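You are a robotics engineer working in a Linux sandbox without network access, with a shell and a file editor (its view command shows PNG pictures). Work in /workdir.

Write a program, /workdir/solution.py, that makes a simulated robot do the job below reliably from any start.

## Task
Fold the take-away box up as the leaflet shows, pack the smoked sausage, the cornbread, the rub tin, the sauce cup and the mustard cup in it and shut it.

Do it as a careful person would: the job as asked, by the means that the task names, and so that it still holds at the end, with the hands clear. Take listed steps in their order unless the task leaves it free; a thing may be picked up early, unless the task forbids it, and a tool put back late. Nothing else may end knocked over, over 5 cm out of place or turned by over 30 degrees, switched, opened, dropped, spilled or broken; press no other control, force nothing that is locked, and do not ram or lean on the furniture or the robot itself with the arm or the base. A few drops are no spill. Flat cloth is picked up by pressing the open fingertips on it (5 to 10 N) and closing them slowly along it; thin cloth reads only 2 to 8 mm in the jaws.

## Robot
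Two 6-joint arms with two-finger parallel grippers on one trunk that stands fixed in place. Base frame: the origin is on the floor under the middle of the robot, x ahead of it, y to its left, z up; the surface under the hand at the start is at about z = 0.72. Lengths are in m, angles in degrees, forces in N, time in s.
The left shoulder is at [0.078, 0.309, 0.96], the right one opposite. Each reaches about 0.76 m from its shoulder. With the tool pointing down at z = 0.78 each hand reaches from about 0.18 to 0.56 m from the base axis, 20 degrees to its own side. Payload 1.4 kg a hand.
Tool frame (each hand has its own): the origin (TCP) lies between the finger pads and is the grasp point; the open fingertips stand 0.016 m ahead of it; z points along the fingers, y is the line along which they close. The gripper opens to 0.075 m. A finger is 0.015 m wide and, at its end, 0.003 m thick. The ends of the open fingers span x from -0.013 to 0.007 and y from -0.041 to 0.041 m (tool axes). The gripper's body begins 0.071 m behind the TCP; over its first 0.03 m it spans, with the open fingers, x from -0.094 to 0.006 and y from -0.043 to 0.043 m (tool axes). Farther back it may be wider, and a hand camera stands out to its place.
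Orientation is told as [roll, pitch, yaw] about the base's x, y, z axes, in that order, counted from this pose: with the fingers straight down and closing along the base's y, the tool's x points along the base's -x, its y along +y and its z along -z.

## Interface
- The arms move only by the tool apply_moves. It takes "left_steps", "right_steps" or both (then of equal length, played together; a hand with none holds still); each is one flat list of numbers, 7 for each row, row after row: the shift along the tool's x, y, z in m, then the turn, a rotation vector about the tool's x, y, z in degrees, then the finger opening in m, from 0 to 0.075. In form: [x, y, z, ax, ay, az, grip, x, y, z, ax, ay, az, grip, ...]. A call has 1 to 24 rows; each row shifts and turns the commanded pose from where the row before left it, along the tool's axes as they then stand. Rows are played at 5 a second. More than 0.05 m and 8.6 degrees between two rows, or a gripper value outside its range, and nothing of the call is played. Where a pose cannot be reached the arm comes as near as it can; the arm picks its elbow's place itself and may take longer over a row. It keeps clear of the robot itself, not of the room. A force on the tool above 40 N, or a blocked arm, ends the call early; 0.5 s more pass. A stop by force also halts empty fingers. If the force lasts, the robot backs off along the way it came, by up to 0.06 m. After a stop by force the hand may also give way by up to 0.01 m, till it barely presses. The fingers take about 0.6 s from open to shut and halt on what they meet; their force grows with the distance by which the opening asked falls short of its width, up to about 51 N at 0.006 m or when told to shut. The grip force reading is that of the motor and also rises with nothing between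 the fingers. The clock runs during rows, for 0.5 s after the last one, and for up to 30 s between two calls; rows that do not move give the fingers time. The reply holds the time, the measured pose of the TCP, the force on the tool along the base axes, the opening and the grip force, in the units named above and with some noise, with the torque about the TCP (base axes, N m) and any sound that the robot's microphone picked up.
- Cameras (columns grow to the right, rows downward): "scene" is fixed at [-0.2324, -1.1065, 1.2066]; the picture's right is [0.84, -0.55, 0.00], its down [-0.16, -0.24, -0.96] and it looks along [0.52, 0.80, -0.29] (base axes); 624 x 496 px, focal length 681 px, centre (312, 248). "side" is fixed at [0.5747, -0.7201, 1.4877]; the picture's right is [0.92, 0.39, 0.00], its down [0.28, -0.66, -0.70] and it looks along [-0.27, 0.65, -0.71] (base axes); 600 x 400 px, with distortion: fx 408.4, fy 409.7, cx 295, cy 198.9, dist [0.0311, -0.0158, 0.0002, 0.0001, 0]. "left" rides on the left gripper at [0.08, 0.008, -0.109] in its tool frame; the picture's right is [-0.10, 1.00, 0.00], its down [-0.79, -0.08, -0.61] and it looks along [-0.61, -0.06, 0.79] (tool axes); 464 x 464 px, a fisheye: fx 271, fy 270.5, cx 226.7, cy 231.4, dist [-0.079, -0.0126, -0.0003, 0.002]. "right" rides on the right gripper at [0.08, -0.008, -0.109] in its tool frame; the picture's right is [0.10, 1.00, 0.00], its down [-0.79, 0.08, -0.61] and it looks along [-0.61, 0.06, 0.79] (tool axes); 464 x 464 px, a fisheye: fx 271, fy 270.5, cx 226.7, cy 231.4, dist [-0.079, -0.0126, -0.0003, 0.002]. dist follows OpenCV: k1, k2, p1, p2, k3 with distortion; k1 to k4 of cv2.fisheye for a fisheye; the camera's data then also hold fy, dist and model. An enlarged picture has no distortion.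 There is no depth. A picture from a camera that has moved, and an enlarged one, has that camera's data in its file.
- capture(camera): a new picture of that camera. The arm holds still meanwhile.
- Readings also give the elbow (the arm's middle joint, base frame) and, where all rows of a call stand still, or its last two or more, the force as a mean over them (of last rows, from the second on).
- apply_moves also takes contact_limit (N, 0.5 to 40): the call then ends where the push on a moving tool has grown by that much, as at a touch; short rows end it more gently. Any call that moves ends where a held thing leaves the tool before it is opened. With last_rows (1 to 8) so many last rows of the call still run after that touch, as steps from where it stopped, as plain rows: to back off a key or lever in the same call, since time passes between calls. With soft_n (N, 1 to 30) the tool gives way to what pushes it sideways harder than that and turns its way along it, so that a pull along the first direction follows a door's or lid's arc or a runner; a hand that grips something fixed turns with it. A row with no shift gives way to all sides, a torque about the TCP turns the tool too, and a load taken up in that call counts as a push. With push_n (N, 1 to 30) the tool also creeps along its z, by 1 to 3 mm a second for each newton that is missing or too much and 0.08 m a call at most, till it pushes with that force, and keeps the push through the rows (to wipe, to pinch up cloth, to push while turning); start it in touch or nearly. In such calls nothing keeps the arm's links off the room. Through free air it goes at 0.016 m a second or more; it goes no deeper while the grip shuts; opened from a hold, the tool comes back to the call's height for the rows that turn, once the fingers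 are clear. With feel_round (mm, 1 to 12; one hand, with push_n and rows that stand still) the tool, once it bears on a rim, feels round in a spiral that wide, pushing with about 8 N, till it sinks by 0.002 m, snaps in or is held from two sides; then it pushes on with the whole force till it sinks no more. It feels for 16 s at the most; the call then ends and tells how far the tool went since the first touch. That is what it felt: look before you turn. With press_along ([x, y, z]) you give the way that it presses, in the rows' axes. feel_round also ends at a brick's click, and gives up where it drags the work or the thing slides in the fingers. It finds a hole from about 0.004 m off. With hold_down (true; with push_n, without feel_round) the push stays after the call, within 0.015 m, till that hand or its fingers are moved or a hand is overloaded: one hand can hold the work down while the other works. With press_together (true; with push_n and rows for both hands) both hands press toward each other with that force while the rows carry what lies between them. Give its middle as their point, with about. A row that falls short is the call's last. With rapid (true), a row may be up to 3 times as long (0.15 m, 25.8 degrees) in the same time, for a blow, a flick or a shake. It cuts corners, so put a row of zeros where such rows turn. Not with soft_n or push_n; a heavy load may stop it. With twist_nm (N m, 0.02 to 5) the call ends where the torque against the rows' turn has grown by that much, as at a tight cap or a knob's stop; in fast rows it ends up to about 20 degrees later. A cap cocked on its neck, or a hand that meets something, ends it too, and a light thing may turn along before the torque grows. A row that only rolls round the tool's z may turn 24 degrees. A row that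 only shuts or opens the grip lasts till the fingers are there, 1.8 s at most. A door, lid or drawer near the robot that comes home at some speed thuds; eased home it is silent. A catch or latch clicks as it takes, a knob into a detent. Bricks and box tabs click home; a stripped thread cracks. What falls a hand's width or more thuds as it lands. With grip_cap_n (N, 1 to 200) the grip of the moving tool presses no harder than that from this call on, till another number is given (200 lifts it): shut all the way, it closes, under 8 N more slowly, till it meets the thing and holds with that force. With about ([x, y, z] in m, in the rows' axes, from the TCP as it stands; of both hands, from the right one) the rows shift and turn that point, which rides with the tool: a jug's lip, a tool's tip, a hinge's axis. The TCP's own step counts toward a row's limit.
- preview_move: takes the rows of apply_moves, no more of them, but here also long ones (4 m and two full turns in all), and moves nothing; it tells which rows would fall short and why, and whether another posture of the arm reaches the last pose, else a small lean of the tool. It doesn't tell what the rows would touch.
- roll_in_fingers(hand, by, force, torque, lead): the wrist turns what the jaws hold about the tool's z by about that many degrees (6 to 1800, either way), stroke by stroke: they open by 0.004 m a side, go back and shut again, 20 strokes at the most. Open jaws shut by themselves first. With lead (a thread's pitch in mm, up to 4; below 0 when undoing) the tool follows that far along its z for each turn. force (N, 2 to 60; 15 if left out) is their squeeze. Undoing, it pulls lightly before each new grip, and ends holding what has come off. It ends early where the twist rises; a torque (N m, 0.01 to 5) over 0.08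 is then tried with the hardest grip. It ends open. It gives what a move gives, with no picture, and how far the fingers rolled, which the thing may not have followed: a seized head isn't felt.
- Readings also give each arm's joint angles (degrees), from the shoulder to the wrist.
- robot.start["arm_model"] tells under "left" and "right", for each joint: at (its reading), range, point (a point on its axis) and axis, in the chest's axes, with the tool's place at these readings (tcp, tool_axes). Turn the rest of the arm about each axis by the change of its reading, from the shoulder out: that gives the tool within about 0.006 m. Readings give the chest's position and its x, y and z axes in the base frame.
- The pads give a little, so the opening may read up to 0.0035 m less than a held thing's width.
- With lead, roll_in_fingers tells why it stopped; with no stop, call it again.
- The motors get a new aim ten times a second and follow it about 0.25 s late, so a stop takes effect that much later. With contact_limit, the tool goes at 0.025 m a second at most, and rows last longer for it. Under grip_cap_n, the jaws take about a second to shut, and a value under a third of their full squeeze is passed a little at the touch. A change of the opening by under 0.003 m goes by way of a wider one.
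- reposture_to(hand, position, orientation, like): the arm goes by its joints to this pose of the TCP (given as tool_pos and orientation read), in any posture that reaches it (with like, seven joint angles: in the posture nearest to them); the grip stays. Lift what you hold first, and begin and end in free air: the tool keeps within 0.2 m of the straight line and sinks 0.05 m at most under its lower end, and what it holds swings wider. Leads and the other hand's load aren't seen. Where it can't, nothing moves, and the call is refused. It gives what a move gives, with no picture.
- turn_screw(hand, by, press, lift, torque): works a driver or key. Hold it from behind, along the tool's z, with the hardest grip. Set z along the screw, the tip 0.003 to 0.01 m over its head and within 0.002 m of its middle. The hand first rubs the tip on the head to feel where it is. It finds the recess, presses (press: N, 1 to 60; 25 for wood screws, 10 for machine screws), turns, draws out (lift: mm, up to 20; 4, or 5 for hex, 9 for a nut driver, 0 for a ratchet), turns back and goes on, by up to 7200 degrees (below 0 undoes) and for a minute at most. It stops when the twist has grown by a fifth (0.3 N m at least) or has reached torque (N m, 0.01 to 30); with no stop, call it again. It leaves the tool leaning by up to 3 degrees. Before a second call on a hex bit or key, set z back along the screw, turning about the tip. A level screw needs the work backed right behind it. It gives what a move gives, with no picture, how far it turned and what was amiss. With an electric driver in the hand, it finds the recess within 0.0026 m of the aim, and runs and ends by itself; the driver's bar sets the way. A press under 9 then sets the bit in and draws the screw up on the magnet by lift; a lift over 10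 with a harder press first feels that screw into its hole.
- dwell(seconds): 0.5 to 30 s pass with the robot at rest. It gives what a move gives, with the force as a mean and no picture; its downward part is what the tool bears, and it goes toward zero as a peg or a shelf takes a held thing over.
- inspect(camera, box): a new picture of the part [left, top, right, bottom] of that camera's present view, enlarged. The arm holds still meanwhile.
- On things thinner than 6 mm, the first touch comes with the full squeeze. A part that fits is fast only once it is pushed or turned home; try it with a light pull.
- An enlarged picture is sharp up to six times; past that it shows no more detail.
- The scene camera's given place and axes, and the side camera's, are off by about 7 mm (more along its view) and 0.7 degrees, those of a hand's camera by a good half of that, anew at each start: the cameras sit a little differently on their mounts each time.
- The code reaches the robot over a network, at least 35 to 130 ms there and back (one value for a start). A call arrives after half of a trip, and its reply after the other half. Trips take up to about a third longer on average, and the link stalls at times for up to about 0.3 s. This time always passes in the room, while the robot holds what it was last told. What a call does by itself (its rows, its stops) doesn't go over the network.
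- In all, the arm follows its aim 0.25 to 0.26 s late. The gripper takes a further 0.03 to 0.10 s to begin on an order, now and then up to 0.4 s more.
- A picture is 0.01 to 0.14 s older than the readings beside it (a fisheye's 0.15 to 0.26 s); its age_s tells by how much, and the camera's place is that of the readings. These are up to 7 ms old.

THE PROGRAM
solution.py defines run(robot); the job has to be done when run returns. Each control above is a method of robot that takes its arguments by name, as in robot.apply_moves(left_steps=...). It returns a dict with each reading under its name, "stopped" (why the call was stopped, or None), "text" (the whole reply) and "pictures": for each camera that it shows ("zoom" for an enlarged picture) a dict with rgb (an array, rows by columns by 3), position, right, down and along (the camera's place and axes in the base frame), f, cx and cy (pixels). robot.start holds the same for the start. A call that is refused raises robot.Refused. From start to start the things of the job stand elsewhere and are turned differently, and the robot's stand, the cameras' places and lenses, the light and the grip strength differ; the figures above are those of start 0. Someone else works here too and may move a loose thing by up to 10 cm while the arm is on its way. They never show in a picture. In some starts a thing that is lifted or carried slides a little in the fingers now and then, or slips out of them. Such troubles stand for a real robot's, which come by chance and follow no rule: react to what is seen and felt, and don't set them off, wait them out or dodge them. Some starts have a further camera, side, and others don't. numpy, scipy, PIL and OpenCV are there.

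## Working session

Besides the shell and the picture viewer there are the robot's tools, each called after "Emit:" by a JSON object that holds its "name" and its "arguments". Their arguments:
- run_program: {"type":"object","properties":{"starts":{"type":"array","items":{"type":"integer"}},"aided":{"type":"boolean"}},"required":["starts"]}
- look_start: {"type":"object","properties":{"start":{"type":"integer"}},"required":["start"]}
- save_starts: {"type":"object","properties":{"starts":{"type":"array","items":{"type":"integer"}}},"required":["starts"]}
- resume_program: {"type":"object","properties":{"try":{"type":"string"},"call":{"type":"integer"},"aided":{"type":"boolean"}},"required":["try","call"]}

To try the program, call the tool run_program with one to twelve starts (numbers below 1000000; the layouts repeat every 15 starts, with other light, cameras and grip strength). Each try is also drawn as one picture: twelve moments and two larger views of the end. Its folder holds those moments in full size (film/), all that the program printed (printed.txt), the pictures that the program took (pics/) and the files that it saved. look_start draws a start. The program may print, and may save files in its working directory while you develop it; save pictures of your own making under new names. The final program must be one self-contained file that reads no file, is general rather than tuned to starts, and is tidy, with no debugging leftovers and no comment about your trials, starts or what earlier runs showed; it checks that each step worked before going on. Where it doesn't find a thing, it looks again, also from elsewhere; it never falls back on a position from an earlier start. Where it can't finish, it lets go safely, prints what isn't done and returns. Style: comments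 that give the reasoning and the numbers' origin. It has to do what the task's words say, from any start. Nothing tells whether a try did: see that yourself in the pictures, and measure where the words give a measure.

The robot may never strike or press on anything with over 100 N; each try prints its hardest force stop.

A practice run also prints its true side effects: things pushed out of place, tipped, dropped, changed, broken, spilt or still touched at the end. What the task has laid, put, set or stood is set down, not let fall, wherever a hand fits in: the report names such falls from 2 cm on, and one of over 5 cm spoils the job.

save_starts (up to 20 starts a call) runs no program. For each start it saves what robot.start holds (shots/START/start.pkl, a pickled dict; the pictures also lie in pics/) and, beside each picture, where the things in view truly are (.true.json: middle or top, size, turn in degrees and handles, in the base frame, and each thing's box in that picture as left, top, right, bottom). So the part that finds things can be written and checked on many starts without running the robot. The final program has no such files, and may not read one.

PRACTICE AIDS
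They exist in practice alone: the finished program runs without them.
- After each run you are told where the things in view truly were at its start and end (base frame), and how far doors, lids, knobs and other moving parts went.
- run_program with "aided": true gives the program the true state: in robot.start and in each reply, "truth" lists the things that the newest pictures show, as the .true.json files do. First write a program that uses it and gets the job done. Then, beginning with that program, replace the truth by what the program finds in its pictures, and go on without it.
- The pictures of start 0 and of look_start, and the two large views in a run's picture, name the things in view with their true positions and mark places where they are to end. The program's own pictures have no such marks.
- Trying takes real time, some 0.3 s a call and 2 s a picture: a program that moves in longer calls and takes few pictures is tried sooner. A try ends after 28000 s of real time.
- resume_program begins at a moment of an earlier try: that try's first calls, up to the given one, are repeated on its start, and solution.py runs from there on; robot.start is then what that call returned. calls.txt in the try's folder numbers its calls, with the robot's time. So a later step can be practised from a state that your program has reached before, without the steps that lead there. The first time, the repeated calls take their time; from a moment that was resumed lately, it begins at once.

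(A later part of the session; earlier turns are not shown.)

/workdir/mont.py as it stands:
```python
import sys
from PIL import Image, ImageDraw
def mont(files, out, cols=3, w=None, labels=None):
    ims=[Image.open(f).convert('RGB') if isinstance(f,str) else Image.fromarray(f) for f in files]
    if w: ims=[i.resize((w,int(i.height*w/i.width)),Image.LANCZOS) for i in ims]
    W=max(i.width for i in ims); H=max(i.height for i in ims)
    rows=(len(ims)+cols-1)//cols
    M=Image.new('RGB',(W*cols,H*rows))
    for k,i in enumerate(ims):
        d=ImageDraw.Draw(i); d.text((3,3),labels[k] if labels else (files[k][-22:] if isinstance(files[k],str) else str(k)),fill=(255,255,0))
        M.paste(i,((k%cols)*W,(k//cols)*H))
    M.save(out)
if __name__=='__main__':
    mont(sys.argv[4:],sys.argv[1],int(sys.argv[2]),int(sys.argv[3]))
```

```bash
cd /workdir && cat src/job.py | sed -n 330,630p
```

```text
    def side_push(self, name, a, kept):
        """The push that bends a side wall to the angle a from the one it has kept. At first it points inward more than up,
        so that the edge doesn't slide off the finger; from 90 degrees on it is square to the wall."""
        need = CREASE * (a - max(kept, 0.5 * (a - 12))) / (REACH['side'] - 0.013 * (a > 90))
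        up = rad(min(90 - a, np.interp(a, [20, 60, 90], [35, 25, 0])))
        return self.hinge(name)[:3, :3] @ [-np.cos(up), 0, np.sin(up)] * (1.5 + need / max(np.sin(rad(a) + up), 0.7))

    def plan_side(self, name, end=160):
        H, angles = self.hinge(name), np.linspace(max(self.angles[name], 12), end, 6)
        local = H[:3, :3].T @ ATTITUDES
        # The flank that meets the edge mustn't overhang it: the fingers' backs slope by 14 degrees, their webs by 45.
        overhang = np.degrees(np.arctan2(local[:, 0, 2], -local[:, 2, 2])) + 14 * np.abs(local[:, 0, 1]) + 45 * np.maximum(local[:, 0, 0], 0)
        use = (overhang < 20) & (np.arange(len(overhang)) % (1 + 2 * self.rough) == 0)
        R, cost = ATTITUDES[use], (LEAN[use] / 40) ** 2 + np.maximum(overhang[use] + 5, 0) / 25
        card = [self.card(**{name: a}) for a in angles[[0, 0, *range(6)]]]
        spots = apply(inv(self.B) @ H, [(-d, y, 0) for d in (0.1, 0.14) for y in (-0.045, 0, 0.045)])[:, :2]
        pushes = [0 * UP] * 2 + [1.15 * self.side_push(name, a, 0) for a in angles]
        best = NOTHING
        for arm in self.rig.arms:
            strokes = []
            for along in (0, 0.035, -0.035):
                T = self.sweep(H, R, REACH['side'], angles, along)
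                ready = pose(0.01 * H[:3, 0]) @ T[:, :1]
                T = np.concatenate([pose(0.075 * UP) @ ready, ready, T], 1)
                strokes += options(arm, T, 0.0, cost + abs(along) * 8, card, self.fixed, 2 if self.rough else 20, self.B, pushes)
            if strokes and min(p.cost for p in strokes) < best[0]:
                best = min(best, self.with_hold(strokes, spots, card[-1] + card[0]), key=lambda b: b[0])
        return best

    def fold_side(self, name, stroke, hold, end=160):
        """Pushes a side wall, whose edge is off the table, far round its crease and holds it there while the crease sets."""
        arm = stroke.arm
        self.bring(hold, stroke)
        self.press(hold)
        self.measure(arm, name)
        H, first, kept = self.hinge(name), self.angles[name], 0.61 * (end - 8)
        R, along = (self.B @ stroke.T[2])[:3, :3], apply(inv(H) @ self.B @ stroke.T[2], TIP)[1]
        at = lambda angles: self.sweep(H, R[None], REACH['side'], angles, along)[0]
        self.approach(arm, pose(0.01 * H[:3, 0]) @ at([first])[0])
        self.rig.run()
        self.note('ready', arm, hold.arm)
        self.check_pinned(hold.arm)
        pinned = apply(hold.arm.T, TIP)

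        def push_to(angles, share=1.0):
            """Plays a part of the stroke, the pinning hand pushing against it, and tells the angle that the tip then stands for."""
            for a, T in zip(angles, at(angles)):
                push = share * self.side_push(name, a, first)
                arm.line(T, n=1, push=arm.most(arm.qd, push, TIP))
                hold.arm.stay(1, push=-PIN * UP - 0.5 * push * [1, 1, 0])
            self.rig.run()
            slid = (apply(hold.arm.T, TIP) - pinned) * [1, 1, 0]
            A = np.arange(20, 181.0)
            tips, tip = apply(inv(H) @ at(A), TIP), apply(inv(H), apply(arm.T, TIP) - slid)
            felt = np.interp(np.arctan2(tip[2], tip[0]) % (2 * np.pi), np.arctan2(tips[:, 2], tips[:, 0]) % (2 * np.pi), A)
            self.note('aim %d felt %.0f r %.0f slid %.0f' % (angles[-1], felt, norm(tip[::2]) * 1e3, norm(slid) * 1e3), arm)
            if norm(slid) > 0.015 or not 0.02 < norm(tip[::2]) < 0.066:
                raise Trouble('the %s does not follow the finger' % name)
            return felt

        arm.line(at([first])[0], n=2, push=-2.5 * H[:3, 0], at=TIP)
        hold.arm.stay(2)
        aim, felt = end, push_to(np.linspace(first, end, 3 + int((end - first) / 11))[1:])
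        # Past 137 degrees the wall's ears meet the flat end walls, and give way only by and by.
        for _ in range(4):
            aim = min(aim + np.clip(end - felt - 3, -4, 10), 185)
            felt = push_to([aim] * 8)
        A = np.linspace(aim, kept - 12, 6)[1:]
        for a, T in zip(A, at(A)):
            arm.line(T, n=1, push=self.side_push(name, a, kept) * np.clip((a - kept) / 60, 0, 0.6))
        hold.arm.stay(3, push=-PIN * UP)
        arm.shift(0.06 * UP + 0.01 * H[:3, 0])
        self.rig.run()
        self.lift(hold)
        self.angles[name] = kept
        self.measure(arm, name)
        self.measure(hold.arm, name)

    def wall_grips(self, name, y=0.0):
        """Tool poses that grip a standing side wall from above, 18 mm deep, leaning along it."""
        H = self.hinge(name) @ pose([0, 0, 0], RY(-self.angles[name]))
        R = (H[:3, :3] @ RZ([0, 15, -15, 30, -30, 45, -45])[:, None] @ RY(-90) @ RZ([90, -90])).reshape(-1, 3, 3)
        return tip_at(apply(H, [0.033, 0, 0]) + y * self.B[:3, 1], R)

    def plan_drag(self, goal):
        """A standing wall is a handle; a flat blank is slid with two fingertips."""
        D, ways, plans = goal @ inv(self.B), [], []
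        for name in ('side+', 'side-'):
            if self.angles[name] > 60:
                ways.append((self.wall_grips(name), 0.04, [name], 0 * UP))
        if not ways:
            R = (RZ(np.arange(0, 360, 15))[:, None] @ RY([0, 15, -15, 30, -30]) @ DOWN).reshape(-1, 3, 3)
            spots = [p for p in apply(self.B, [(x, y, CARD) for x in (0, 0.05, -0.05) for y in (0, 0.08, 0.2)]) if self.inland(np.array([p, apply(D, p)])).min() > 0.045]
            ways = [(tip_at(p, R), OPEN, list(PANELS), -PIN * UP) for p in spots]
        for T, width, held, push in ways:
            T = np.stack([pose(0.07 * UP) @ T, T, D @ T, pose(0.07 * UP) @ D @ T], 1)
            plans += [p for arm in self.rig.arms for p in options(arm, T, width, 1 - T[:, 0, 2, 2] ** 2, [[], self.card(held), [], []],
                                                                   self.fixed, 8, self.B, [0 * UP, push, push, 0 * UP])]
        return alone(plans)

    def drag(self, goal, plan):
        """Takes the box to the pose goal on the table."""
        arm = plan.arm
        self.bring(plan)
        if plan.grip == OPEN:
            self.press(plan)
            self.rig.run()
            before, end = arm.T, goal @ plan.T[1]
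            # The card slides on the wood at about 0.45 of the push.
            arm.stay(2, push=PIN * (0.45 * unit(end[:3, 3] - before[:3, 3]) - UP)).line(end, v=0.06, w=12).stay(3, push=-PIN * UP)
            self.rig.run()
        else:
            self.look(arm)
            arm.line(self.B @ plan.T[1], v=0.1)
            self.rig.settle(arm)
            before = arm.T
            arm.stay(1, grip=0.0).line(pose(0.002 * UP) @ goal @ plan.T[1], v=0.08, w=15)
            self.rig.settle(arm)
        self.note('slid', arm)
        B = arm.T @ inv(before) @ self.B
        self.believe(np.r_[self.sight.x[:12], B[:2, 3], np.arctan2(B[1, 0], B[0, 0])], self.sight.P)
        arm.stay(2, grip=plan.grip, push=0 * UP).shift(0.07 * UP)
        self.sight.loosen(0.01, 3)
        self.look(arm)

    def ear_grip(self, name, lean, flip):
        """The ear's crease, and the tool's pose on the ear in that frame."""
        side = PANELS[name][0]
        H = self.hinge(name, **{side: np.clip(self.angles[side] + 2, 70, 87)})
        up = np.sign(H[2, 1])
        return H, tip_at(np.array([0.036, 0.006 * up, 0]), RZ(lean) @ RX(90 * up) @ RZ(flip))

    def ear_spots(self, name):
        return [(0, -np.sign(PANELS[name][2][1]) * d) for d in (0.0, 0.03, 0.06, 0.12, 0.17) if d < 0.1 or not self.angles['front']]

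    def plan_ear(self, name):
        """The wrist hasn't the travel for every twist, so an ear that stands back may be straightened first."""
        leans, flips = np.tile([0, 12, -12, 24, -24], 2), np.repeat([0, 180], 5)
        H, G = self.ear_grip(name, leans, flips)
        first, card = self.angles[name], [self.card([name])] * 7
        spots = self.ear_spots(name)
        first = max(first, 10) if self.rough else first
        twists = {arm: [] for arm in self.rig.arms}
        # How far the jaws are ahead of the ear as they close, where the twist ends, and what that choice costs.
        for lead, end, toll in ((20, 115, 0), (35, 115, 0.4), (35, 95, 0.8), (20, 75, 1.5))[:3 + (first < 0)]:
            T = H @ pose([0, 0, 0], RY(-np.linspace(first + lead, end, 6))) @ G[:, None]
            T = np.concatenate([pose(0.05 * UP) @ T[:, :1], T], 1)
            for arm in self.rig.arms:
                for twist in options(arm, T, np.r_[0.04, 0.04, [0.003] * 5], toll + (leans / 40) ** 2, card, self.fixed, frame=self.B):
                    twist.choice = leans[twist.index], flips[twist.index], lead, end
                    twists[arm].append(twist)
        return min((self.with_hold(plans, spots, card[0]) for plans in twists.values()), key=lambda b: b[0])

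    def fold_ear(self, name, twist, hold):
        """Grips an ear from above and twists it round its crease; a push would tip the side wall in instead."""
        arm, (*choice, lead, end) = twist.arm, twist.choice
        self.bring(hold, twist)
        self.press(hold)
        self.measure(arm, name)
        (H, G), first = self.ear_grip(name, *choice), self.angles[name]
        at = lambda a: H @ pose([0, 0, 0], RY(-a)) @ G
        arm.line(tip_at(apply(at(first + 5), TIP), at(first + lead)[:3, :3]), v=0.1)
        self.rig.settle(arm)
        self.note('ready', arm, hold.arm)
        arm.line(at(first + lead), n=3, grip=0.0).stay(1)
        for a in np.linspace(first + lead, end, int((end - first) / 8))[1:]:
            arm.line(at(a), n=1)
        self.rig.run()
        self.note('twisted', arm)
        self.rig.call('dwell', seconds=2)
        kept = 0.55 * (end - 8) + 0.3 * min(first, 0)
        for a in np.linspace(end, kept, 9)[1:]:
            arm.line(at(a), n=1)
        arm.stay(1, grip=0.025).shift(0.05 * UP)
        self.rig.run()
        self.lift(hold)
        self.angles[name] = kept
        self.measure(arm, name)

    def tuck_poses(self, name, R, angles):
        """Tool poses (one row of them for each orientation R, in the ear's crease frame) and openings at which one finger
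        has pushed the ear round to these angles, 42 mm from its crease, while the other backs the side wall."""
        H, a = self.hinge(name), rad(angles)
        x = 0.042 * np.cos(a) + 0.0075 + CARD / 2 * np.sin(a)
        z = 0.042 * np.sin(a) - CARD / 2 * np.cos(a) - 0.006 * np.clip(3 * np.cos(a), 0, 1)
        widths = np.where(angles < 90, 0.045, z + CARD / 2)
        return H @ tip_at(np.c_[x, 0 * a + 0.006 * np.sign(H[2, 1]), z - widths / 2], R[:, None]), widths

    def plan_tuck(self, name):
        up = np.sign(self.hinge(name)[2, 1])
        leans = np.array([(along, across) for along in (0, 15, -15, 30, -30) for across in (0, 10, -10)])
        R = np.concatenate([RZ(leans[:, 0]) @ RY(twist) @ RX(90 * up + leans[:, 1]) @ RZ(flip) for flip in (0, 180) for twist in (0, 20, -20)])
        T, widths = self.tuck_poses(name, R, np.linspace(max(self.angles[name], TWISTED) - 25, TUCK[name[:-1]], 5))
        T, card = np.concatenate([pose(0.05 * UP) @ T[:, :1], T], 1), self.card([name, PANELS[name][0]])
        cost = np.tile(((leans / [40, 15]) ** 2).sum(1), 6) + np.tile(np.repeat([0, 0.7, 0.7], len(leans)), 2)
        best = NOTHING
        for arm in self.rig.arms:
            tucks = options(arm, T, np.r_[widths[0], widths], cost, [card] * 6, self.fixed, frame=self.B)
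            for tuck in tucks:
                tuck.choice = R[tuck.index]
            best = min(best, self.with_hold(tucks, self.ear_spots(name), self.card()), key=lambda b: b[0])
        return best

    def tuck_ear(self, name, tuck, hold):
        """Pushes a creased ear on and closes the jaws over it and its wall, so that it stays square."""
        arm, end = tuck.arm, TUCK[name[:-1]]
        self.bring(hold, tuck)
        self.press(hold)
        self.measure(arm, name)
        first, kept = self.angles[name], 0.6 * (end - 8)
        end += 1.5 * np.clip(kept - first, 0, 6) * (first > kept - 12)
        angles = np.r_[np.linspace(first - 25, end, int((end - first) / 10) + 4), np.linspace(end, kept - 15, 6)]
        (T,), widths = self.tuck_poses(name, tuck.choice[None], angles)
        arm.line(T[0], v=0.1)
        self.rig.settle(arm)
        for U, width in zip(T[1:-6], widths[1:]):
            arm.line(U, n=1, grip=width)
        self.rig.run()
        self.note('tucked', arm)
        self.rig.call('dwell', seconds=4)
        for U, width in zip(T[-5:], widths[-5:]):
            arm.line(U, n=1, grip=width)
        arm.shift(0.05 * UP)
        self.rig.run()
        self.lift(hold)
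        self.angles[name] = kept
        self.measure(arm, name)

    def curl(self, R, slant):
        """The stroke that rolls the front wall over: for each orientation R the tool's poses, and the openings, pushes and
        angles. Till near the end the hand slants back by so many degrees, which leaves room for the other one."""
        chain = ('front', 'top', 'inner')
        first = [self.angles[n] for n in chain]
        # Angles of the three creases; the tip's distance from the inner crease (mm); the push (N) and its slope below level.
        knots = np.array([[*first, 38, 2.5, -10], [*np.maximum(first, [18, 27, 22]), 38, 4, -5], [45, 42, 22, 33, 3.2, 12], [80, 44, 22, 28, 4, 25],
                          [90, 60, 24, 26, 6, 60], [90, 85, 28, 26, 7, 95], [90, 90, 48, 32, 7, 125], [90, 90, 68, 42, 7, 135]])
        states = np.array([np.interp(np.arange(0, len(knots) - 0.9, 1 / 3), np.arange(len(knots)), k) for k in knots.T]).T
        ahead, T, widths, forces = self.B[:3, 1], [], [], []
        for i, (*bends, r, force, slope) in enumerate(states):
            back = rv(rad(slant) * np.interp(sum(bends), [200, 250], [1, 0]) * self.B[:3, 0])
            lead = self.sweep(self.hinge('inner', **dict(zip(chain, bends))), back @ R, REACH['inner'], [bends[2]],
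                              overlap=REACH['inner'] - r / 1000, thick=0.0015)[:, 0]
            tip, across = apply(inv(self.B), apply(lead[0], TIP)), back @ ahead
            widths.append(min((tip[1] + np.interp(sum(bends), [210, 245], [0.122, 0.105])) / (across @ ahead), OPEN) if sum(bends) > 170 else np.interp(sum(bends), [65, 170], [0, 0.068]))
            T.append(pose(-across * (widths[-1] / 2 + 0.0015)) @ lead)
            forces.append(force * (ahead * np.cos(rad(slope)) - UP * np.sin(rad(slope))))
        return np.stack(T, 1), np.array(widths), forces, states

    def plan_front(self):
        leans = np.array([0, 12, -12, 24, -24, 36, -36])
        R = np.concatenate([self.B[:3, :3] @ RY(leans) @ RZ(flip) @ DOWN for flip in (0, 180)])
        card, best = [self.card(('front', 'top', 'inner'))] * 10, NOTHING
        for arm in self.rig.arms:
            strokes = []
            for slant in (14, 28):
                T, widths, forces, _ = self.curl(R, slant)
                ready = pose(-0.008 * self.B[:3, 1]) @ T[:, :1]
                ways = np.concatenate([pose(0.07 * UP) @ ready, ready, T[:, ::3]], 1)
                for stroke in options(arm, ways, np.r_[0, 0, widths[::3]], np.tile((leans / 40) ** 2, 2) + slant / 60, card, self.fixed,
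                                      40, self.B, [0 * UP] * 2 + forces[::3]):
                    stroke.choice = self.B[:3, :3].T @ R[stroke.index], slant
                    strokes.append(stroke)
            spots = [(x, y) for x in (0, 0.03, -0.03) for y in (0.035, 0.06)]
            best = min(best, self.with_hold(strokes, spots, card[0], (OPEN, 0.03)), key=lambda b: b[0])
        return best

    def roll_front(self, stroke, hold):
        """One stroke of one fingertip curls the front wall up and the inner wall over; the other finger then backs the
        front wall while the jaws squeeze the inner wall home."""
        arm = stroke.arm
        self.bring(hold, stroke)
        self.press(hold)
        self.measure(arm, 'inner')
        (T,), widths, forces, states = self.curl((self.B[:3, :3] @ stroke.choice[0])[None], stroke.choice[1])
        ahead = self.B[:3, 1]
        ready = pose(-0.008 * ahead) @ T[0]
        self.approach(arm, ready)
        self.rig.run()
        self.note('ready', arm, hold.arm)
        arm.line(T[0], n=2, push=2.5 * ahead)
        for i in range(1, len(T)):
            arm.line(T[i], n=1, grip=widths[i], push=forces[i])
            if i % 3 == 0:
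                self.rig.run(); self.note('%s %s' % (states[i].round(), (self.B[:3, :3].T @ arm.push).round(1)), arm)
        tips = apply(inv(self.B), apply(T[-1], TIP))
        at = lambda roll, z=0.011: tip_at(apply(self.B, [tips[0], -0.0855, z]), rv(rad(roll) * self.B[:3, 0]) @ T[-1][:3, :3])
        arm.line(at(0), n=4, grip=0.004, push=0 * UP)
        self.rig.run(grip_cap_n=20); self.note('closing', arm); snap(self, (0, -.07, .04), .09)
        for cap, roll, push in ((20, 4, 0), (20, 0, 0), (20, 0, 10), (8, 0, 14), (40, 5, 0), (40, -4, 0), (40, 5, 0), (15, 0, 20)):
            arm.line(at(roll), n=3, push=-push * UP).stay(2)
            self.rig.run(grip_cap_n=cap); click = self.rig.robot.heard[:]; self.note('cap %d roll %d push %d' % (cap, roll, push), arm)
            if click: break
        snap(self, (0, -.07, .04), .09)
        self.rig.call('dwell', seconds=2); self.note('held', arm)
        arm.stay(3, push=np.zeros(3)).stay(1, grip=0.035).shift(0.07 * UP)
        self.rig.run(grip_cap_n=200)
        self.lift(hold)
        self.measure(arm, 'inner')
```

```bash
cd /workdir && ls runs/064_start20/pics | tail -30; python3 mont.py tmp/a.png 2 800 runs/064_start20/pics/537_zoom.png runs/064_start20/pics/543_zoom.png; grep -n "raise\|swing\|swung\|back=" runs/05[5-9]*/log.txt runs/06[0-3]*/log.txt | cut -c1-200 | head -40
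```

```text
498_right.json
498_right.png
509_right.json
509_right.png
518_right.json
518_right.png
523_right.json
523_right.png
527_left.json
527_left.png
532_right.json
532_right.png
537_zoom.json
537_zoom.png
542_right.json
542_right.png
543_zoom.json
543_zoom.png
548_left.json
548_left.png
557_left.json
557_left.png
561_left.json
561_left.png
567_right.json
567_right.png
574_right.json
574_right.png
575_zoom.json
575_zoom.png
runs/055_start20/log.txt:77:384 t811 slid l 9,-123,31 e 2,-0,-1 F -1,0,-2 w2 g51 | backE+=82 back=-1 | dB -92,-89 -16 z3 t1
runs/055_start20/log.txt:79:395 t828 closed r 81,214,6/147,215,4 e 2,3,2 F 2,1,10 w66 g7 | back=-0 | dB 2,1 -1
runs/055_start20/log.txt:104:PLAN raise 57.9 ['l', 'r']
runs/055_start20/log.txt:110:PLAN raise 0.6 ['r', 'l']
runs/055_start20/log.txt:119:PLAN raise 0.4 ['r', 'l']
runs/055_start20/log.txt:122:473 t974 raised r 0,221,164 e 0,-2,-4 F 2,2,-1 w2 g51 | flap=90 lid=44 side-=89 
runs/055_start20/log.txt:126:PLAN swing 3.0 ['r', 'l']
runs/055_start20/log.txt:143:PLAN swing 2.7 ['r', 'l']
runs/056_start20/log.txt:1:PLAN raise 52.5 ['l', 'r']
runs/056_start20/log.txt:7:PLAN raise 0.3 ['r', 'l']
runs/056_start20/log.txt:10:462 t958 raised r 4,215,168 e 4,-6,-10 F 4,2,-3 w2 g51 l -102,18,33 e -1,3,-1 F 0,0,10 w2 g51 | flap=79 lid=51 | dB -2,1 1
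runs/056_start20/log.txt:14:PLAN swing 2.1 ['r', 'l']
runs/056_start20/log.txt:19:483 t992 [72. 43.] r 2,48,178 e 2,-8,2 F 2,2,0 w0 g37 | backE+=83 back=-1 
runs/056_start20/log.txt:22:PLAN swing 1.8 ['r', 'l']
runs/056_start20/log.txt:32:PLAN swing 1.8 ['r', 'l']
runs/056_start20/log.txt:41:PLAN swing 1.8 ['r', 'l']
runs/056_start20/log.txt:50:PLAN swing 1.8 ['r', 'l']
runs/056_start20/log.txt:60:PLAN swing 1.8 ['r', 'l']
runs/056_start20/log.txt:84:636 t1221 down r -1,56,11/-1,8,11 e -1,-1,5 F 1,1,3 w48 g14 | back=12 backE-=74 
runs/056_start20/log.txt:89:651 t1245 down r 55,53,16/55,11,16 e -1,-1,5 F 0,0,1 w42 g14 | back=10 
runs/057_start20/log.txt:12:PLAN raise 55.6 ['l', 'r']
runs/057_start20/log.txt:18:PLAN raise 0.4 ['r', 'l']
runs/057_start20/log.txt:21:493 t1009 raised r -2,220,177 e -2,-1,-1 F 2,3,-1 w2 g51 l 103,10,34 e -1,-1,-1 F 2,-1,9 w2 g51 | flap=91 lid=13 | dB -1,-2 0
runs/057_start20/log.txt:24:499 t1018 raise |  
runs/057_start20/log.txt:26:PLAN swing 2.4 ['r', 'l']
runs/057_start20/log.txt:35:522 t1054 swing |  
runs/057_start20/log.txt:44:541 t1079 [90. 61.] r -0,-28,132 e -0,-2,11 F -0,1,2 w0 g38 | lid=14 back=72 | dB -6,-139 -5
runs/057_start20/log.txt:45:543 t1080 [90. 69.] r 5,-33,108 e 5,1,3 F -0,0,2 w0 g37 | back=74 
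runs/057_start20/log.txt:46:545 t1081 [90. 78.] r 6,-36,105 e 6,4,19 F 1,3,9 w0 g37 | lid=12 back=76 
runs/057_start20/log.txt:47:547 t1082 [90. 86.] r 7,-43,102 e 7,1,36 F 3,6,15 w0 g37 | lid=2 back=84 
runs/057_start20/log.txt:48:549 t1083 [90. 90.] r 8,-47,101 e 8,-3,43 F 3,4,17 w0 g38 | lid=-4 back=90 
runs/057_start20/log.txt:49:551 t1084 pressed r 11,-50,97 e 11,-6,39 F 2,8,21 w0 g38 | lid=-5 back=91 | dB 1,-2 1
runs/057_start20/log.txt:51:554 t1097 eased r 10,-49,101 e 10,-5,13 F 2,2,5 w0 g38 | lid=1 back=86 
runs/057_start20/log.txt:54:558 t1101 measure lid | lid=4 back=69 | dB -1,-4 -3 z18 t11
runs/058_start20/log.txt:8:541 t1092 [90. 61.] r 5,-5,107 e 5,0,-3 F 0,1,-0 w0 g38 | lid=14 back=62 | dB -4,-141 -4
runs/058_start20/log.txt:11:547 t1095 [90. 86.] r 2,-14,83 e 2,-4,18 F 2,2,7 w0 g37 | lid=19 back=58 
runs/058_start20/log.txt:12:549 t1096 [90. 90.] r -2,-13,79 e -2,-4,20 F 2,3,8 w0 g38 | lid=25 back=51 | dB -3,-6 1
runs/058_start20/log.txt:13:551 t1097 pressed r 10,1,47 e 10,10,-12 F -1,1,2 w0 g37 | lid=20 back=36 flap=127 | dB -7,-51 -4
runs/058_start20/log.txt:15:555 t1100 shoved r 21,-13,33 e 21,16,-26 F 3,2,3 w0 g37 | back=35 | dB 1,-11 -1
runs/058_start20/log.txt:18:560 t1114 eased r -2,-34,81 e -2,5,-8 F -0,0,-1 w0 g38 | flap=95 back=47 | dB 1,3 6
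```

View /workdir/tmp/a.png

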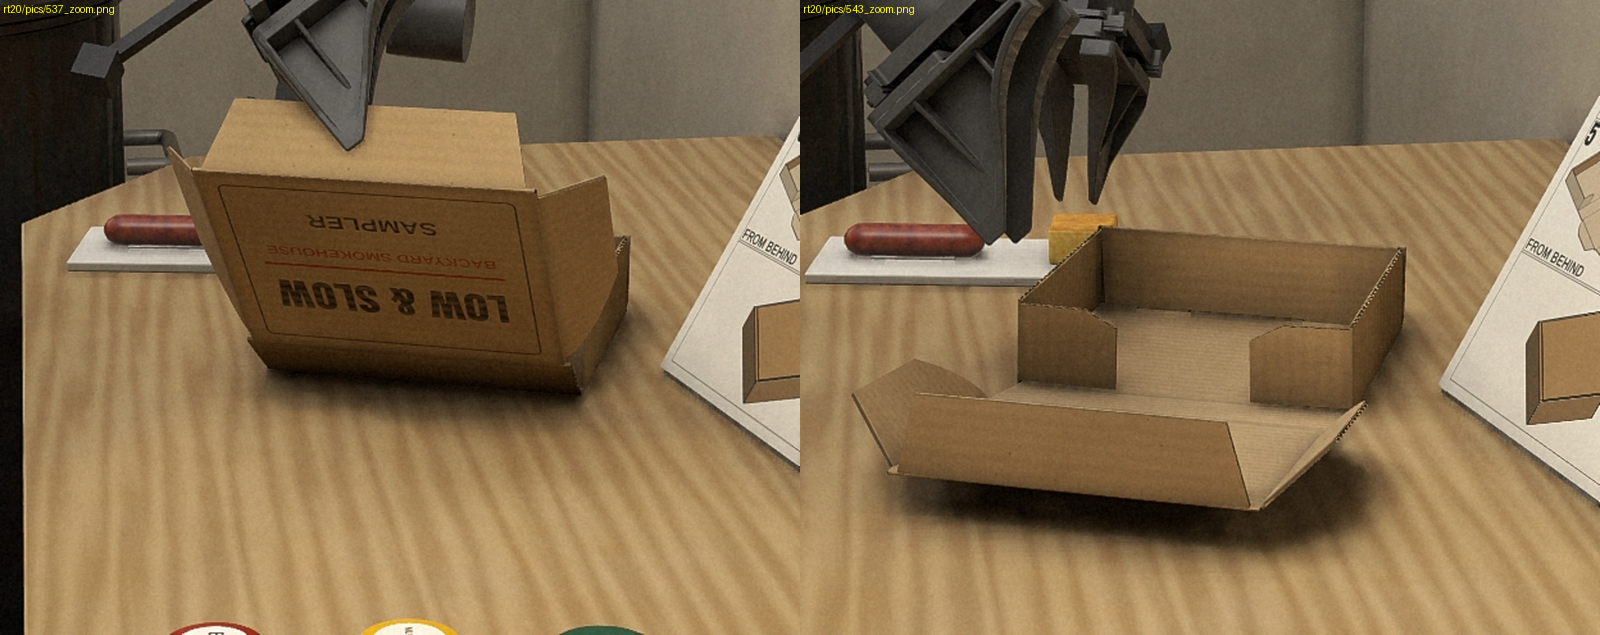

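```bash
cd /workdir && for r in 060 061 062 063; do echo == $r; grep -v "look\|cheat" runs/${r}_start20/log.txt | cut -c1-170 | tail -22; done; sed -n 20,45p runs/057_start20/log.txt | cut -c1-170
```

```text
== 060
606 t1189 hold l -100,-45,32 e 1,-0,-2 F -3,2,5 w2 g51 | backE-=99 
608 t1190 measure lid |  
610 t1195 112.0 r -1,38,188/-1,-37,189 e -1,-5,4 F 2,4,-1 w75 g0 | lid=20 
614 t1203 152.0 r -1,-16,118/-1,-88,99 e -1,-5,5 F 2,4,1 w75 g0 | lid=60 | dB 1,-2 0
616 t1204 160.0 r -1,-25,104/-1,-74,91 e -1,-7,6 F 1,1,1 w51 g1 | flap=120 lid=69 
618 t1206 166.0 r -1,-28,97/-1,-78,84 e -1,-6,10 F 3,2,2 w51 g2 | lid=73 
620 t1207 170.0 r -1,-28,87/-1,-78,75 e -1,-3,7 F -3,-3,2 w52 g7 | flap=117 lid=80 
622 t1208 176.0 r 2,-20,69/1,-95,66 e 2,7,-0 F -2,-1,2 w75 g0 | flap=94 lid=87 
624 t1209 180.0 r 1,-22,68/-0,-96,66 e 0,6,7 F 2,1,7 w74 g0 |  
626 t1210 pressed r 1,-23,66/-0,-97,65 e 0,5,6 F 4,4,14 w74 g0 | lid=88 
628 t1212 pressed r 2,-23,64/1,-97,63 e 1,5,4 F 3,3,19 w74 g0 |  
630 t1214 pressed r 5,-24,61/4,-98,60 e 4,4,1 F 4,5,24 w74 g0 |  
631 t1217 held r 5,-24,61/4,-98,60 e 5,4,1 F 6,4,25 w74 g0 |  
633 t1220 eased r -1,-24,86/-3,-98,85 e -2,4,-4 F -0,-0,-1 w75 g0 | lid=81 
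637 t1242 measure lid | lid=53 
MARK s15 637
== 061
606 t1189 hold l -103,-44,34 e -2,1,-0 F -2,1,12 w2 g51 | backE-=99 | dB -2,-1 -1
608 t1190 measure lid |  
610 t1195 112.0 r -1,37,188/-0,-38,189 e -1,-6,4 F 2,4,-1 w75 g0 | lid=20 
614 t1205 170.0 r -2,-28,89/-2,-79,76 e -2,-4,8 F -2,-4,3 w52 g5 | flap=117 lid=80 | dB 1,-3 1
616 t1206 180.0 r 2,-18,65/1,-93,62 e 2,9,3 F 1,2,6 w75 g0 | flap=95 lid=92 | dB -1,-3 0
617 t1208 slid r 1,-67,60 e 1,8,0 F 3,4,4 w0 g38 |  | dB -1,6 0
619 t1210 pressed r 2,-67,58 e 2,8,-2 F 2,3,9 w0 g37 |  
621 t1212 pressed r 7,-68,54 e 7,7,-6 F 2,-0,20 w0 g38 |  
STOP stopped in row 5 (right hand): the arm was blocked (hand on something outside); the commanded pose is now the measured one [('right', array([-0. , 13.8,  7. , 13.6, 
n GOODS]+[lambda:job.swing_lid(180,*job.plan('shut')[1:])]
                                                            ~~~~~~~~~~~~~^^^^^^^^^^^^^^^^^^^^^^^^^^^
  File "solution.py", line 1516, in swing_lid
    snap(self, (0, 0, .05), .1); self.note('pressed', arm)
    ~~~~^^^^^^^^^^^^^^^^^^^^^^^
  File "solution.py", line 1799, in snap
    job.rig.run()
    ~~~~~~~~~~~^^
  File "solution.py", line 255, in run
    raise Trouble('a move fell short: %s' % (reply['stopped'] or [l for l in reply['text'].split('\n') if 'reach' in l][0]))
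<run_path>.Trouble: a move fell short: stopped in row 5 (right hand): the arm was blocked (hand on something outside); the commanded pose is now the measured one

== 062
606 t1189 hold l -101,-46,32 e 0,-1,-2 F -3,1,12 w2 g51 | backE-=99 
608 t1190 measure lid |  
610 t1195 112.0 r -1,38,188/-1,-36,188 e -1,-4,4 F 2,4,-1 w75 g0 | lid=20 
614 t1205 170.0 r -2,-24,98/-2,-76,85 e -2,-0,18 F -0,-3,5 w53 g9 | flap=127 lid=73 | dB 0,-7 0
616 t1207 180.0 r 1,-16,77/1,-91,70 e 1,12,14 F 2,-1,11 w75 g0 | flap=106 lid=83 
617 t1209 slid r -4,-48,90/-4,-78,86 e -4,12,28 F 4,0,11 w30 g51 | flap=130 lid=81 | dB -4,8 0
619 t1211 pressed r -3,-50,82/-3,-80,78 e -3,10,20 F 3,-3,15 w30 g51 | lid=84 wing+=91 
620 t1214 held r -4,-50,82/-3,-80,78 e -3,10,20 F 2,-2,14 w30 g51 |  
622 t1217 eased r -0,-80,101 e -0,-5,11 F 0,1,-1 w0 g34 | flap=97 lid=51 wing-=93 | dB -0,7 0
626 t1240 measure lid | flap=95 lid=48 
MARK s15 626
== 063
486 t1000 hold l 101,10,34 e 0,0,-0 F 0,-0,8 w2 g51 |  | dB -3,-1 0
493 t1009 raised r -2,220,177 e -2,-1,-1 F 2,3,-1 w2 g51 l 103,10,34 e -1,-1,-1 F 2,-1,9 w2 g51 | flap=91 lid=13 | dB -1,-2 0
  look r 0 0.00 [0. 0. 0.] [0. 0. 0.]
498 t1018 measure lid | flap=94 lid=-2 | dB 1,2 -1
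499 t1018 raise |  
MARK s8 499
PLAN swing 2.4 ['r', 'l']
  look l 0 0.00 [0. 0. 0.] [0. 0. 0.]
507 t1029 hold l -102,-45,30 e -1,-0,-4 F -1,-0,10 w2 g51 |  
  look r 0 0.00 [0. 0. 0.] [0. 0. 0.]
509 t1030 measure lid |  
515 t1041 [90. 25.] r 2,38,181 e 2,1,4 F 5,3,0 w0 g37 | lid=22 
  look r 0 0.00 [0. 0. 0.] [0. 0. 0.]
  cheat [-0.  6.]
521 t1054 measure lid | lid=8 | dB -1,-6 2
522 t1054 swing |  
MARK s9 522
PLAN shut 2.1 ['r', 'l']
  look l 0 0.00 [0. 0. 0.] [0. 0. 0.]
530 t1063 hold l -98,-45,29 e 3,0,-5 F -2,0,11 w2 g51 |  | dB 3,-1 -1
  look r 0 0.00 [0. 0. 0.] [0. 0. 0.]
  cheat [-3.  1.]
532 t1064 measure lid |  
538 t1075 [82. 32.] r 4,45,180 e 4,-3,2 F 3,2,-1 w0 g38 | lid=20 
541 t1079 [90. 61.] r -0,-28,132 e -0,-2,11 F -0,1,2 w0 g38 | lid=14 back=72 | dB -6,-139 -5
543 t1080 [90. 69.] r 5,-33,108 e 5,1,3 F -0,0,2 w0 g37 | back=74 grep: runs/063_start20/log.txt: No such file or directory
```

```bash
cd /workdir && cat src/arm.py src/plan.py
```

```text
# ---------------------------------------------------------------- driving the arms

JOINTS = [0, 1, 3, 4, 5, 6]
PLAY = rad([0.42, 1.2, 0.9, 0.85, 0.9, 0.95])
SLACK = rad([0.22, 0.11, 0.0, 0.09, 0.19, 0.2])
BIAS = rad([0.0, -0.2, -0.1, 0.0, 0.0, 0.0])
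STIFF = np.array([67, 67, 60, 11, 14, 8.5])
TIP = np.array([0.0, 0.0, 0.016])
OPEN = 0.075
UP = np.array([0.0, 0.0, 1.0])


class Trouble(Exception):
    """A step didn't work out."""


class Arm:
    """Plans in the joints' true angles and queues rows; Rig.run plays them."""

    def __init__(self, start, side):
        self.side, self.s = side, 1 if side == 'right' else -1
        self.off = np.zeros(6)
        self.qc = rad(start[side + '_joint angles'])[JOINTS]
        self.read(start)
        self.qd, self.dir = self.q.copy(), np.zeros(6)
        self.grip, self.push, self.at = OPEN, np.zeros(3), TIP
        self.rows = []

    def read(self, reply):
        if self.side + '_joint angles' not in reply:
            return
        self.qr = rad(reply[self.side + '_joint angles'])[JOINTS]
        self.qs = self.qr - SLACK * np.clip((self.qc - self.qr) / rad(0.4), -1, 1)
        self.width = reply[self.side + '_gripper_width']
        self.squeeze = reply[self.side + '_gripper_force']
        self.force = np.array(reply[self.side + '_ft_force'])

    @property
    def q(self): return self.qs + self.off

    @property
    def T(self): return fk(self.q, self.s)

    @property
    def aim(self): return fk(self.qd, self.s)

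    def bend(self, q, push, at):
        """How far the soft joints must be driven past q to press with that force at the tool's point `at`."""
        return jacobian(q, self.s).T @ np.r_[push, np.cross(fk(q, self.s)[:3, :3] @ at, push)] / STIFF

    def most(self, q, push, at):
        """As much of a push as the arm can give: it counts as blocked with a joint 10 degrees short of its command,
        or the tool 0.11 m."""
        bend = self.bend(q, push, at)
        return push / max(1, np.abs(bend).max() / rad(8.5), norm(fk(q + bend, self.s)[:3, 3] - fk(q, self.s)[:3, 3]) / 0.095)

    def follow(self, path, grip=None, push=None, at=None):
        """Queues joint angles row by row; opening and push glide to their new values on the way."""
        n = len(path)
        grips = np.linspace(self.grip, self.grip if grip is None else grip, n + 1)[1:]
        pushes = np.linspace(self.push, self.push if push is None else push, n + 1)[1:]
        self.at = self.at if at is None else at
        for q, self.grip, self.push in zip(path, grips, pushes):
            self.dir = np.clip(self.dir + (q - self.qd) / rad(0.15), -1, 1)
            self.qd = q
            self.rows.append((q - self.off + BIAS + (PLAY + SLACK) * self.dir + self.bend(q, self.push, self.at), self.grip))
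        return self

    def line(self, T, v=0.15, w=38, n=None, **more):
        A = self.aim
        n = n or int(5 * max(norm(T[:3, 3] - A[:3, 3]) / v, norm(logm(A[:3, :3].T @ T[:3, :3])) / rad(w))) + 1
        path, room = ik(between(A, T, np.arange(1, n + 1) / n), self.s)
        if room.min() < -0.03:
            raise Trouble('the %s arm cannot reach %s' % (self.side, T[:3, 3].round(3)))
        return self.follow(path, **more)

    def shift(self, d, **more):
        return self.line(pose(d) @ self.aim, **more)

    def stay(self, n=1, **more):
        return self.follow([self.qd] * n, **more)

    def swing(self, q, **more):
        F = fk(np.linspace(self.qd, q, 13), self.s)
        turns = norm(logm(np.swapaxes(F[:-1, :3, :3], 1, 2) @ F[1:, :3, :3]))
        n = int(12 * max(norm(np.diff(F[:, :3, 3], axis=0)).max() / 0.044, turns.max() / rad(7.6))) + 1
        return self.follow(np.linspace(self.qd, q, n + 1)[1:], at=TIP, **more)


class Rig:
    def __init__(self, robot):
        self.robot, self.t, self.moved = robot, 0.0, 0.0
        self.arms = self.left, self.right = Arm(robot.start, 'left'), Arm(robot.start, 'right')

    def other(self, arm):
        return self.left if arm is self.right else self.right

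    def call(self, name, **arguments):
        reply = getattr(self.robot, name)(**arguments)
        self.t = reply.get('t', self.t)
        if name in ('apply_moves', 'reposture_to'):
            self.moved = self.t
        for arm in self.arms:
            arm.read(reply)
        return reply

    def sync(self, arm, poses):
        """Rows are steps from the last command, so the command is first set to a known pose: the first that is granted."""
        for T in poses:
            q = ik(T, arm.s)[0]
            try:
                self.call('reposture_to', hand=arm.side, position=T[:3, 3].tolist(), like=np.insert(np.degrees(q), 2, 0).tolist(),
                          orientation=Rot.from_matrix(T[:3, :3] @ DOWN).as_euler('xyz', degrees=True).tolist())
            except self.robot.Refused:
                log('refused', arm.side, T[:3, 3])
                continue
            arm.qc, arm.qd, arm.dir, arm.push, arm.rows = q, q + arm.off, np.zeros(6), np.zeros(3), []
            return
        raise Trouble('the %s arm finds no way to a first pose' % arm.side)

    def run(self, **options):
        """Plays the queued rows of both arms together."""
        queues = {arm: arm.rows for arm in self.arms if arm.rows}
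        steps = {arm: [] for arm in queues}
        for arm in queues:
            arm.rows = []
        for i in range(max(map(len, queues.values()), default=0)):
            legs = {}
            for arm, rows in queues.items():
                q, grip = rows[min(i, len(rows) - 1)]
                last = steps[arm][-1][1] if steps[arm] else arm.qc
                q = np.clip(q, LIMITS[0] + 0.005, LIMITS[1] - 0.005)
                legs[arm] = fk(last, arm.s), fk(q, arm.s), q, grip
            # A row may go 0.05 m and 8.6 degrees (0.150 rad) at the most.
            k = 1 + int(max(max(norm(A[:3, 3] - B[:3, 3]) / 0.049, norm(logm(A[:3, :3].T @ B[:3, :3])) / 0.148)
                            for A, B, _, _ in legs.values()))
            for arm, (A, B, q, grip) in legs.items():
                P = between(A, B, np.linspace(0, 1, k + 1))
                for j, D in enumerate(inv(P[:-1]) @ P[1:]):
                    row = np.r_[D[:3, 3], np.degrees(logm(D[:3, :3])), np.clip(grip, 0, OPEN)]
                    steps[arm].append((row, q if j == k - 1 else ik(P[j + 1], arm.s)[0]))
        for i in range(0, max(map(len, steps.values()), default=0), 24):
            for arm, rows in steps.items():
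                arm.qc = rows[i:i + 24][-1][1]
            reply = self.call('apply_moves', **options, **{arm.side + '_steps': np.concatenate([r for r, _ in rows[i:i + 24]]).tolist()
                                                           for arm, rows in steps.items()})
            if reply['stopped']:
                log('STOP', reply['stopped'], [(a.side, np.degrees(a.qc - a.qr).round(1), norm(fk(a.qc, a.s)[:3, 3] - fk(a.qr, a.s)[:3, 3])) for a in steps])
                for arm in self.arms:
                    arm.qc, arm.qd, arm.push = arm.qr, arm.q, np.zeros(3)
            elif 'out of reach' in reply['text']:
                # The call ended with the row that fell short, so the command is that row's, or nearly.
                row = int(re.search(r'row (\d+)', reply['text'].split('out of reach')[1])[1])
                for arm, rows in steps.items():
                    arm.qc, arm.qd = rows[min(i + row, len(rows)) - 1][1], arm.q
            if reply['stopped'] or 'out of reach' in reply['text']:
                raise Trouble('a move fell short: %s' % (reply['stopped'] or [l for l in reply['text'].split('\n') if 'reach' in l][0]))

    def rest(self):
        """The soft joints creep on for about half a second after a call, and a fisheye picture is a quarter second old."""
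        self.run()
        if self.t < self.moved + 0.75:
            self.call('dwell', seconds=0.8)

    def settle(self, *arms, tol=0.0012, tries=2):
        """Nudges each joint that friction has left short of its aim."""
        for arm in arms:
            arm.stay(2)
        self.run()
        for _ in range(tries):
            for arm in arms:
                if norm(arm.aim[:3, 3] - arm.T[:3, 3]) > tol:
                    way = np.sign(arm.qd - arm.q) * (np.abs(arm.qd - arm.q) > rad(0.08))
                    lead = np.maximum((arm.qc + arm.off - arm.q - BIAS) * way, 0.85 * PLAY + SLACK)
                    arm.rows += [(np.where(way, arm.qd - arm.off + BIAS + way * lead, arm.qc), arm.grip)] * 2
                    arm.dir = np.where(way, way, arm.dir)
            self.run()


# ---------------------------------------------------------------- choosing postures

# The arm as balls: link (see frames), centre, radius, and which finger the ball rides on.
BALLS = np.array(
    [[4, x, f * y, z, r, f] for x, y, z, r in ((0, .002, .011, .005), (-.002, .003, .001, .007), (0, .005, -.01, .007), (-.014, .005, -.011, .007),
                                              (0, .006, -.023, .008), (-.025, .006, -.023, .008),
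                                              (-.003, .01, -.04, .011), (-.045, .01, -.04, .011), (-.007, .013, -.055, .014),
                                              (-.045, .013, -.057, .014), (-.082, .013, -.056, .014)) for f in (1, -1)]
    + [[4, x, y, -.081, .018, 0] for x in (-.08, -.044, -.008) for y in (-.043, 0, .043)]
    + [[4, .088, 0, -.115, .018, 0], [4, .055, 0, -.11, .009, 0], [4, .025, 0, -.11, .01, 0],
       [3, 0, 0, .045, .032, 0], [3, 0, 0, 0, .03, 0], [2, -.035, 0, .068, .03, 0], [2, -.068, 0, .068, .034, 0], [2, 0, 0, 0, .046, 0],
       [1, 0, 0, .19, .031, 0], [1, 0, 0, .13, .034, 0], [1, -.012, 0, .07, .042, 0], [1, 0, 0, 0, .052, 0]])
RADII = BALLS[:, 4]
FINGERTIPS = 4
TABLE = 0.72
TRUNK = (pose([0, 0, 0.835]), np.array([0.162, 0.45, 0.035]))


def balls(q, s, width):
    F = np.stack(frames(q, s), -3)[..., BALLS[:, 0].astype(int), :, :]
    return apply(F, BALLS[:, 1:4] + np.multiply.outer(np.multiply.outer(width, BALLS[:, 5]), [0, 0.5, 0]))


def clearance(X, cuboids):
    """Each point's distance from the nearest of the cuboids."""
    best = np.full(X.shape[:-1], 1.0)
    for T, half in cuboids:
        d = np.abs((X - T[:3, 3]) @ T[:3, :3]) - half
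        best = np.minimum(best, norm(np.maximum(d, 0)) + np.minimum(d.max(-1), 0))
    return best


def gaps(C, cuboids):
    return clearance(C, cuboids) - RADII


def body_gap(C):
    column = norm(np.stack([C[..., 0] - 0.06, np.abs(C[..., 1]) - 0.3, np.maximum(C[..., 2] - 0.99, 0)], -1)) - 0.07 - RADII
    return np.minimum(gaps(C, [TRUNK]), column)[..., :-4].min(-1)


def arm_gap(C, D):
    C, D = np.float32(C), np.float32(D)
    d2 = (C * C).sum(-1)[..., :, None] + (D * D).sum(-1)[..., None, :] - 2 * C @ np.swapaxes(D, -1, -2)
    return (np.sqrt(np.maximum(d2, 0)) - np.float32(RADII[:, None] + RADII)).min((-1, -2))


def short(gap, least, ample):
    """Cost of a clearance: nothing when ample, 1 at the least that will do, steeply more below."""
    u = np.maximum((ample - gap) / (ample - least), 0)
    return u * u + 20 * np.maximum(u - 1, 0)


def attitudes(leans=(0, 12, 24, 36, 48), step=15):
    """Tool orientations: every spin about the fingers, leaning by these angles from straight down toward every side."""
    tilts = [rv(rad(lean) * np.array([np.cos(a), np.sin(a), 0])) for lean in leans
             for a in np.linspace(0, 2 * np.pi, min(16, 1 + int(lean * 0.6)), endpoint=False)]
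    return (np.array(tilts)[:, None] @ RZ(np.arange(0, 360, step)) @ DOWN).reshape(-1, 3, 3)


def tip_at(p, R, at=TIP):
    return pose(p - mul(R, at), R)


class Plan:
    """One arm's way through some poses T (box frame), with the arm's balls C at each, and its cost."""

    def __init__(self, arm, T, q, C, cost, index, grip):
        self.arm, self.T, self.q, self.C, self.cost, self.index, self.grip = arm, T, q, C, cost, index, grip


def options(arm, T, width, cost=0.0, card=(), fixed=(), keep=40, frame=np.eye(4), pushes=None):
    """The best of the candidate ways T (way, step, 4, 4) for this arm. card holds the box's slabs at each step; the
    fingertips may touch those, and the table. fixed are things to keep well clear of."""
    q, room = ik(T, arm.s)
    room = room.min(1)
    index = np.flatnonzero((room > rad(2.5)) & (np.abs(np.diff(q, axis=1)).max((1, 2), initial=0) < 1.2))
    q = q[index]
    C = balls(q, arm.s, width)
    cost = np.broadcast_to(cost, len(T))[index] + short(room[index], rad(3), rad(14)) + short(body_gap(C).min(1), 0.018, 0.04)
    cost += short((C[..., 2] - RADII - TABLE)[..., FINGERTIPS:].min((1, 2)), 0.003, 0.01)
    cost += short(gaps(C, fixed).min((1, 2)), 0.008, 0.03)
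    if len(card):
        near = np.min([gaps(C[:, i], cuboids) for i, cuboids in enumerate(card)], 0)
        cost += short(near[:, FINGERTIPS:FINGERTIPS + 4].min(1), -0.003, 0.004) + short(near[:, FINGERTIPS + 4:FINGERTIPS + 12].min(1), 0.002, 0.012)
        cost += short(near[:, FINGERTIPS + 12:].min(1), 0.008, 0.025)
    plans = [Plan(arm, inv(frame) @ T[index[i]], q[i], C[i], cost[i], index[i], np.ravel(width)[0]) for i in np.argsort(cost)[:keep]]
    for plan in plans if pushes is not None else ():
        # Under a push the commanded arm lies beyond the real one. The robot keeps that one clear of itself too, and
        # calls the arm blocked when a joint is 10 degrees short of its command, or the tool 0.11 m.
        forces = np.broadcast_to(pushes, T.shape[:2] + (3,))[plan.index]
        bends = np.array([arm.bend(q, force, TIP) for q, force in zip(plan.q, forces)])
        driven = balls(plan.q + bends, arm.s, width)
        plan.C = np.r_[plan.C, driven]
        plan.cost += short(body_gap(driven).min(), 0.012, 0.03) + short(10 - np.degrees(np.abs(bends).max()), 0.7, 2.5)
        plan.cost += short(0.11 - norm(driven[:, 0] - plan.C[:len(driven), 0]).max(), 0.005, 0.025)
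    return plans


def effort(plan):
    """A slight cost for getting there, so that an arm doesn't swing round for nothing."""
    return 0.12 * np.abs(plan.q[0] - plan.arm.qd).max()


def alone(plans):
    return min(((plan.cost + effort(plan), plan) for plan in plans), key=lambda best: best[0], default=(np.inf,))


def pair(first, second):
    """The cost, and the plan of the first list and the one of the second, whose arm stands still, that go best together."""
    best = (np.inf,)
    if first and second:
        D = np.array([b.C[-3::2] for b in second])
        costs = np.array([b.cost + effort(b) for b in second])
        for a in sorted(first, key=lambda plan: plan.cost):
            hope = np.flatnonzero(a.cost + effort(a) + costs < best[0])
            # The last pose is mostly the nearest, so it sorts out most pairs at little cost.
            for C, keep in ((a.C[-1:], 10), (a.C, 1)):
                total = a.cost + effort(a) + costs[hope] + short(arm_gap(C[:, None, None], D[hope]).min((0, 2)), 0.02, 0.05)
                hope = hope[np.argsort(total)[:keep]]
            if len(hope) and total.min() < best[0]:
                best = (total.min(), a, second[hope[0]])
    return best


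def route(arm, goal, cuboids, others, margin=0.015):
    """Joint angles to swing through to the goal, clear of the cuboids, the table and the other arm's balls; else None."""
    start = arm.qd

    def slack(q):
        C = balls(q, arm.s, arm.grip)
        return np.minimum.reduce([gaps(C, cuboids).min(-1) - margin, (C[..., 2] - RADII).min(-1) - TABLE - 0.02,
                                  body_gap(C) - 0.025, arm_gap(C, others) - 0.025])

    need = min(0, slack(np.array([start, goal])).min() - 0.002)
    t = np.linspace(0, 1, 22)[:, None]
    if slack(start + t * (goal - start)).min() >= need:
        return [goal]
    rng = np.random.default_rng(0)
    for spread in (0.15, 0.3, 0.55):
        via = start + rng.uniform(0.1, 0.9, (150, 1)) * (goal - start) + rng.normal(size=(150, 6)) * spread * [1, 0.7, 0.7, 1, 1, 1.5]
        via = np.clip(via, LIMITS[0] + 0.1, LIMITS[1] - 0.1)
        via = via[(slack(via) > 0) & (ik(fk(via, arm.s), arm.s)[1] > 0.05) & (np.abs(via[:, 4] - np.pi / 2) < 1.2)]
        for v in sorted(via, key=lambda v: norm(v - start) + norm(v - goal))[:50]:
            if slack(np.r_[start + t * (v - start), v + t * (goal - v)]).min() >= need:
                return [v, goal]
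```

```bash
cd /workdir && ls runs/060_start20/pics/*zoom.png | tail -12; python3 mont.py tmp/a.png 3 530 $(ls runs/060_start20/pics/*zoom.png | tail -9)
```

```text
runs/060_start20/pics/661_zoom.png
runs/060_start20/pics/665_zoom.png
runs/060_start20/pics/667_zoom.png
runs/060_start20/pics/669_zoom.png
runs/060_start20/pics/671_zoom.png
runs/060_start20/pics/673_zoom.png
runs/060_start20/pics/675_zoom.png
runs/060_start20/pics/677_zoom.png
runs/060_start20/pics/679_zoom.png
runs/060_start20/pics/681_zoom.png
runs/060_start20/pics/684_zoom.png
runs/060_start20/pics/688_zoom.png
```

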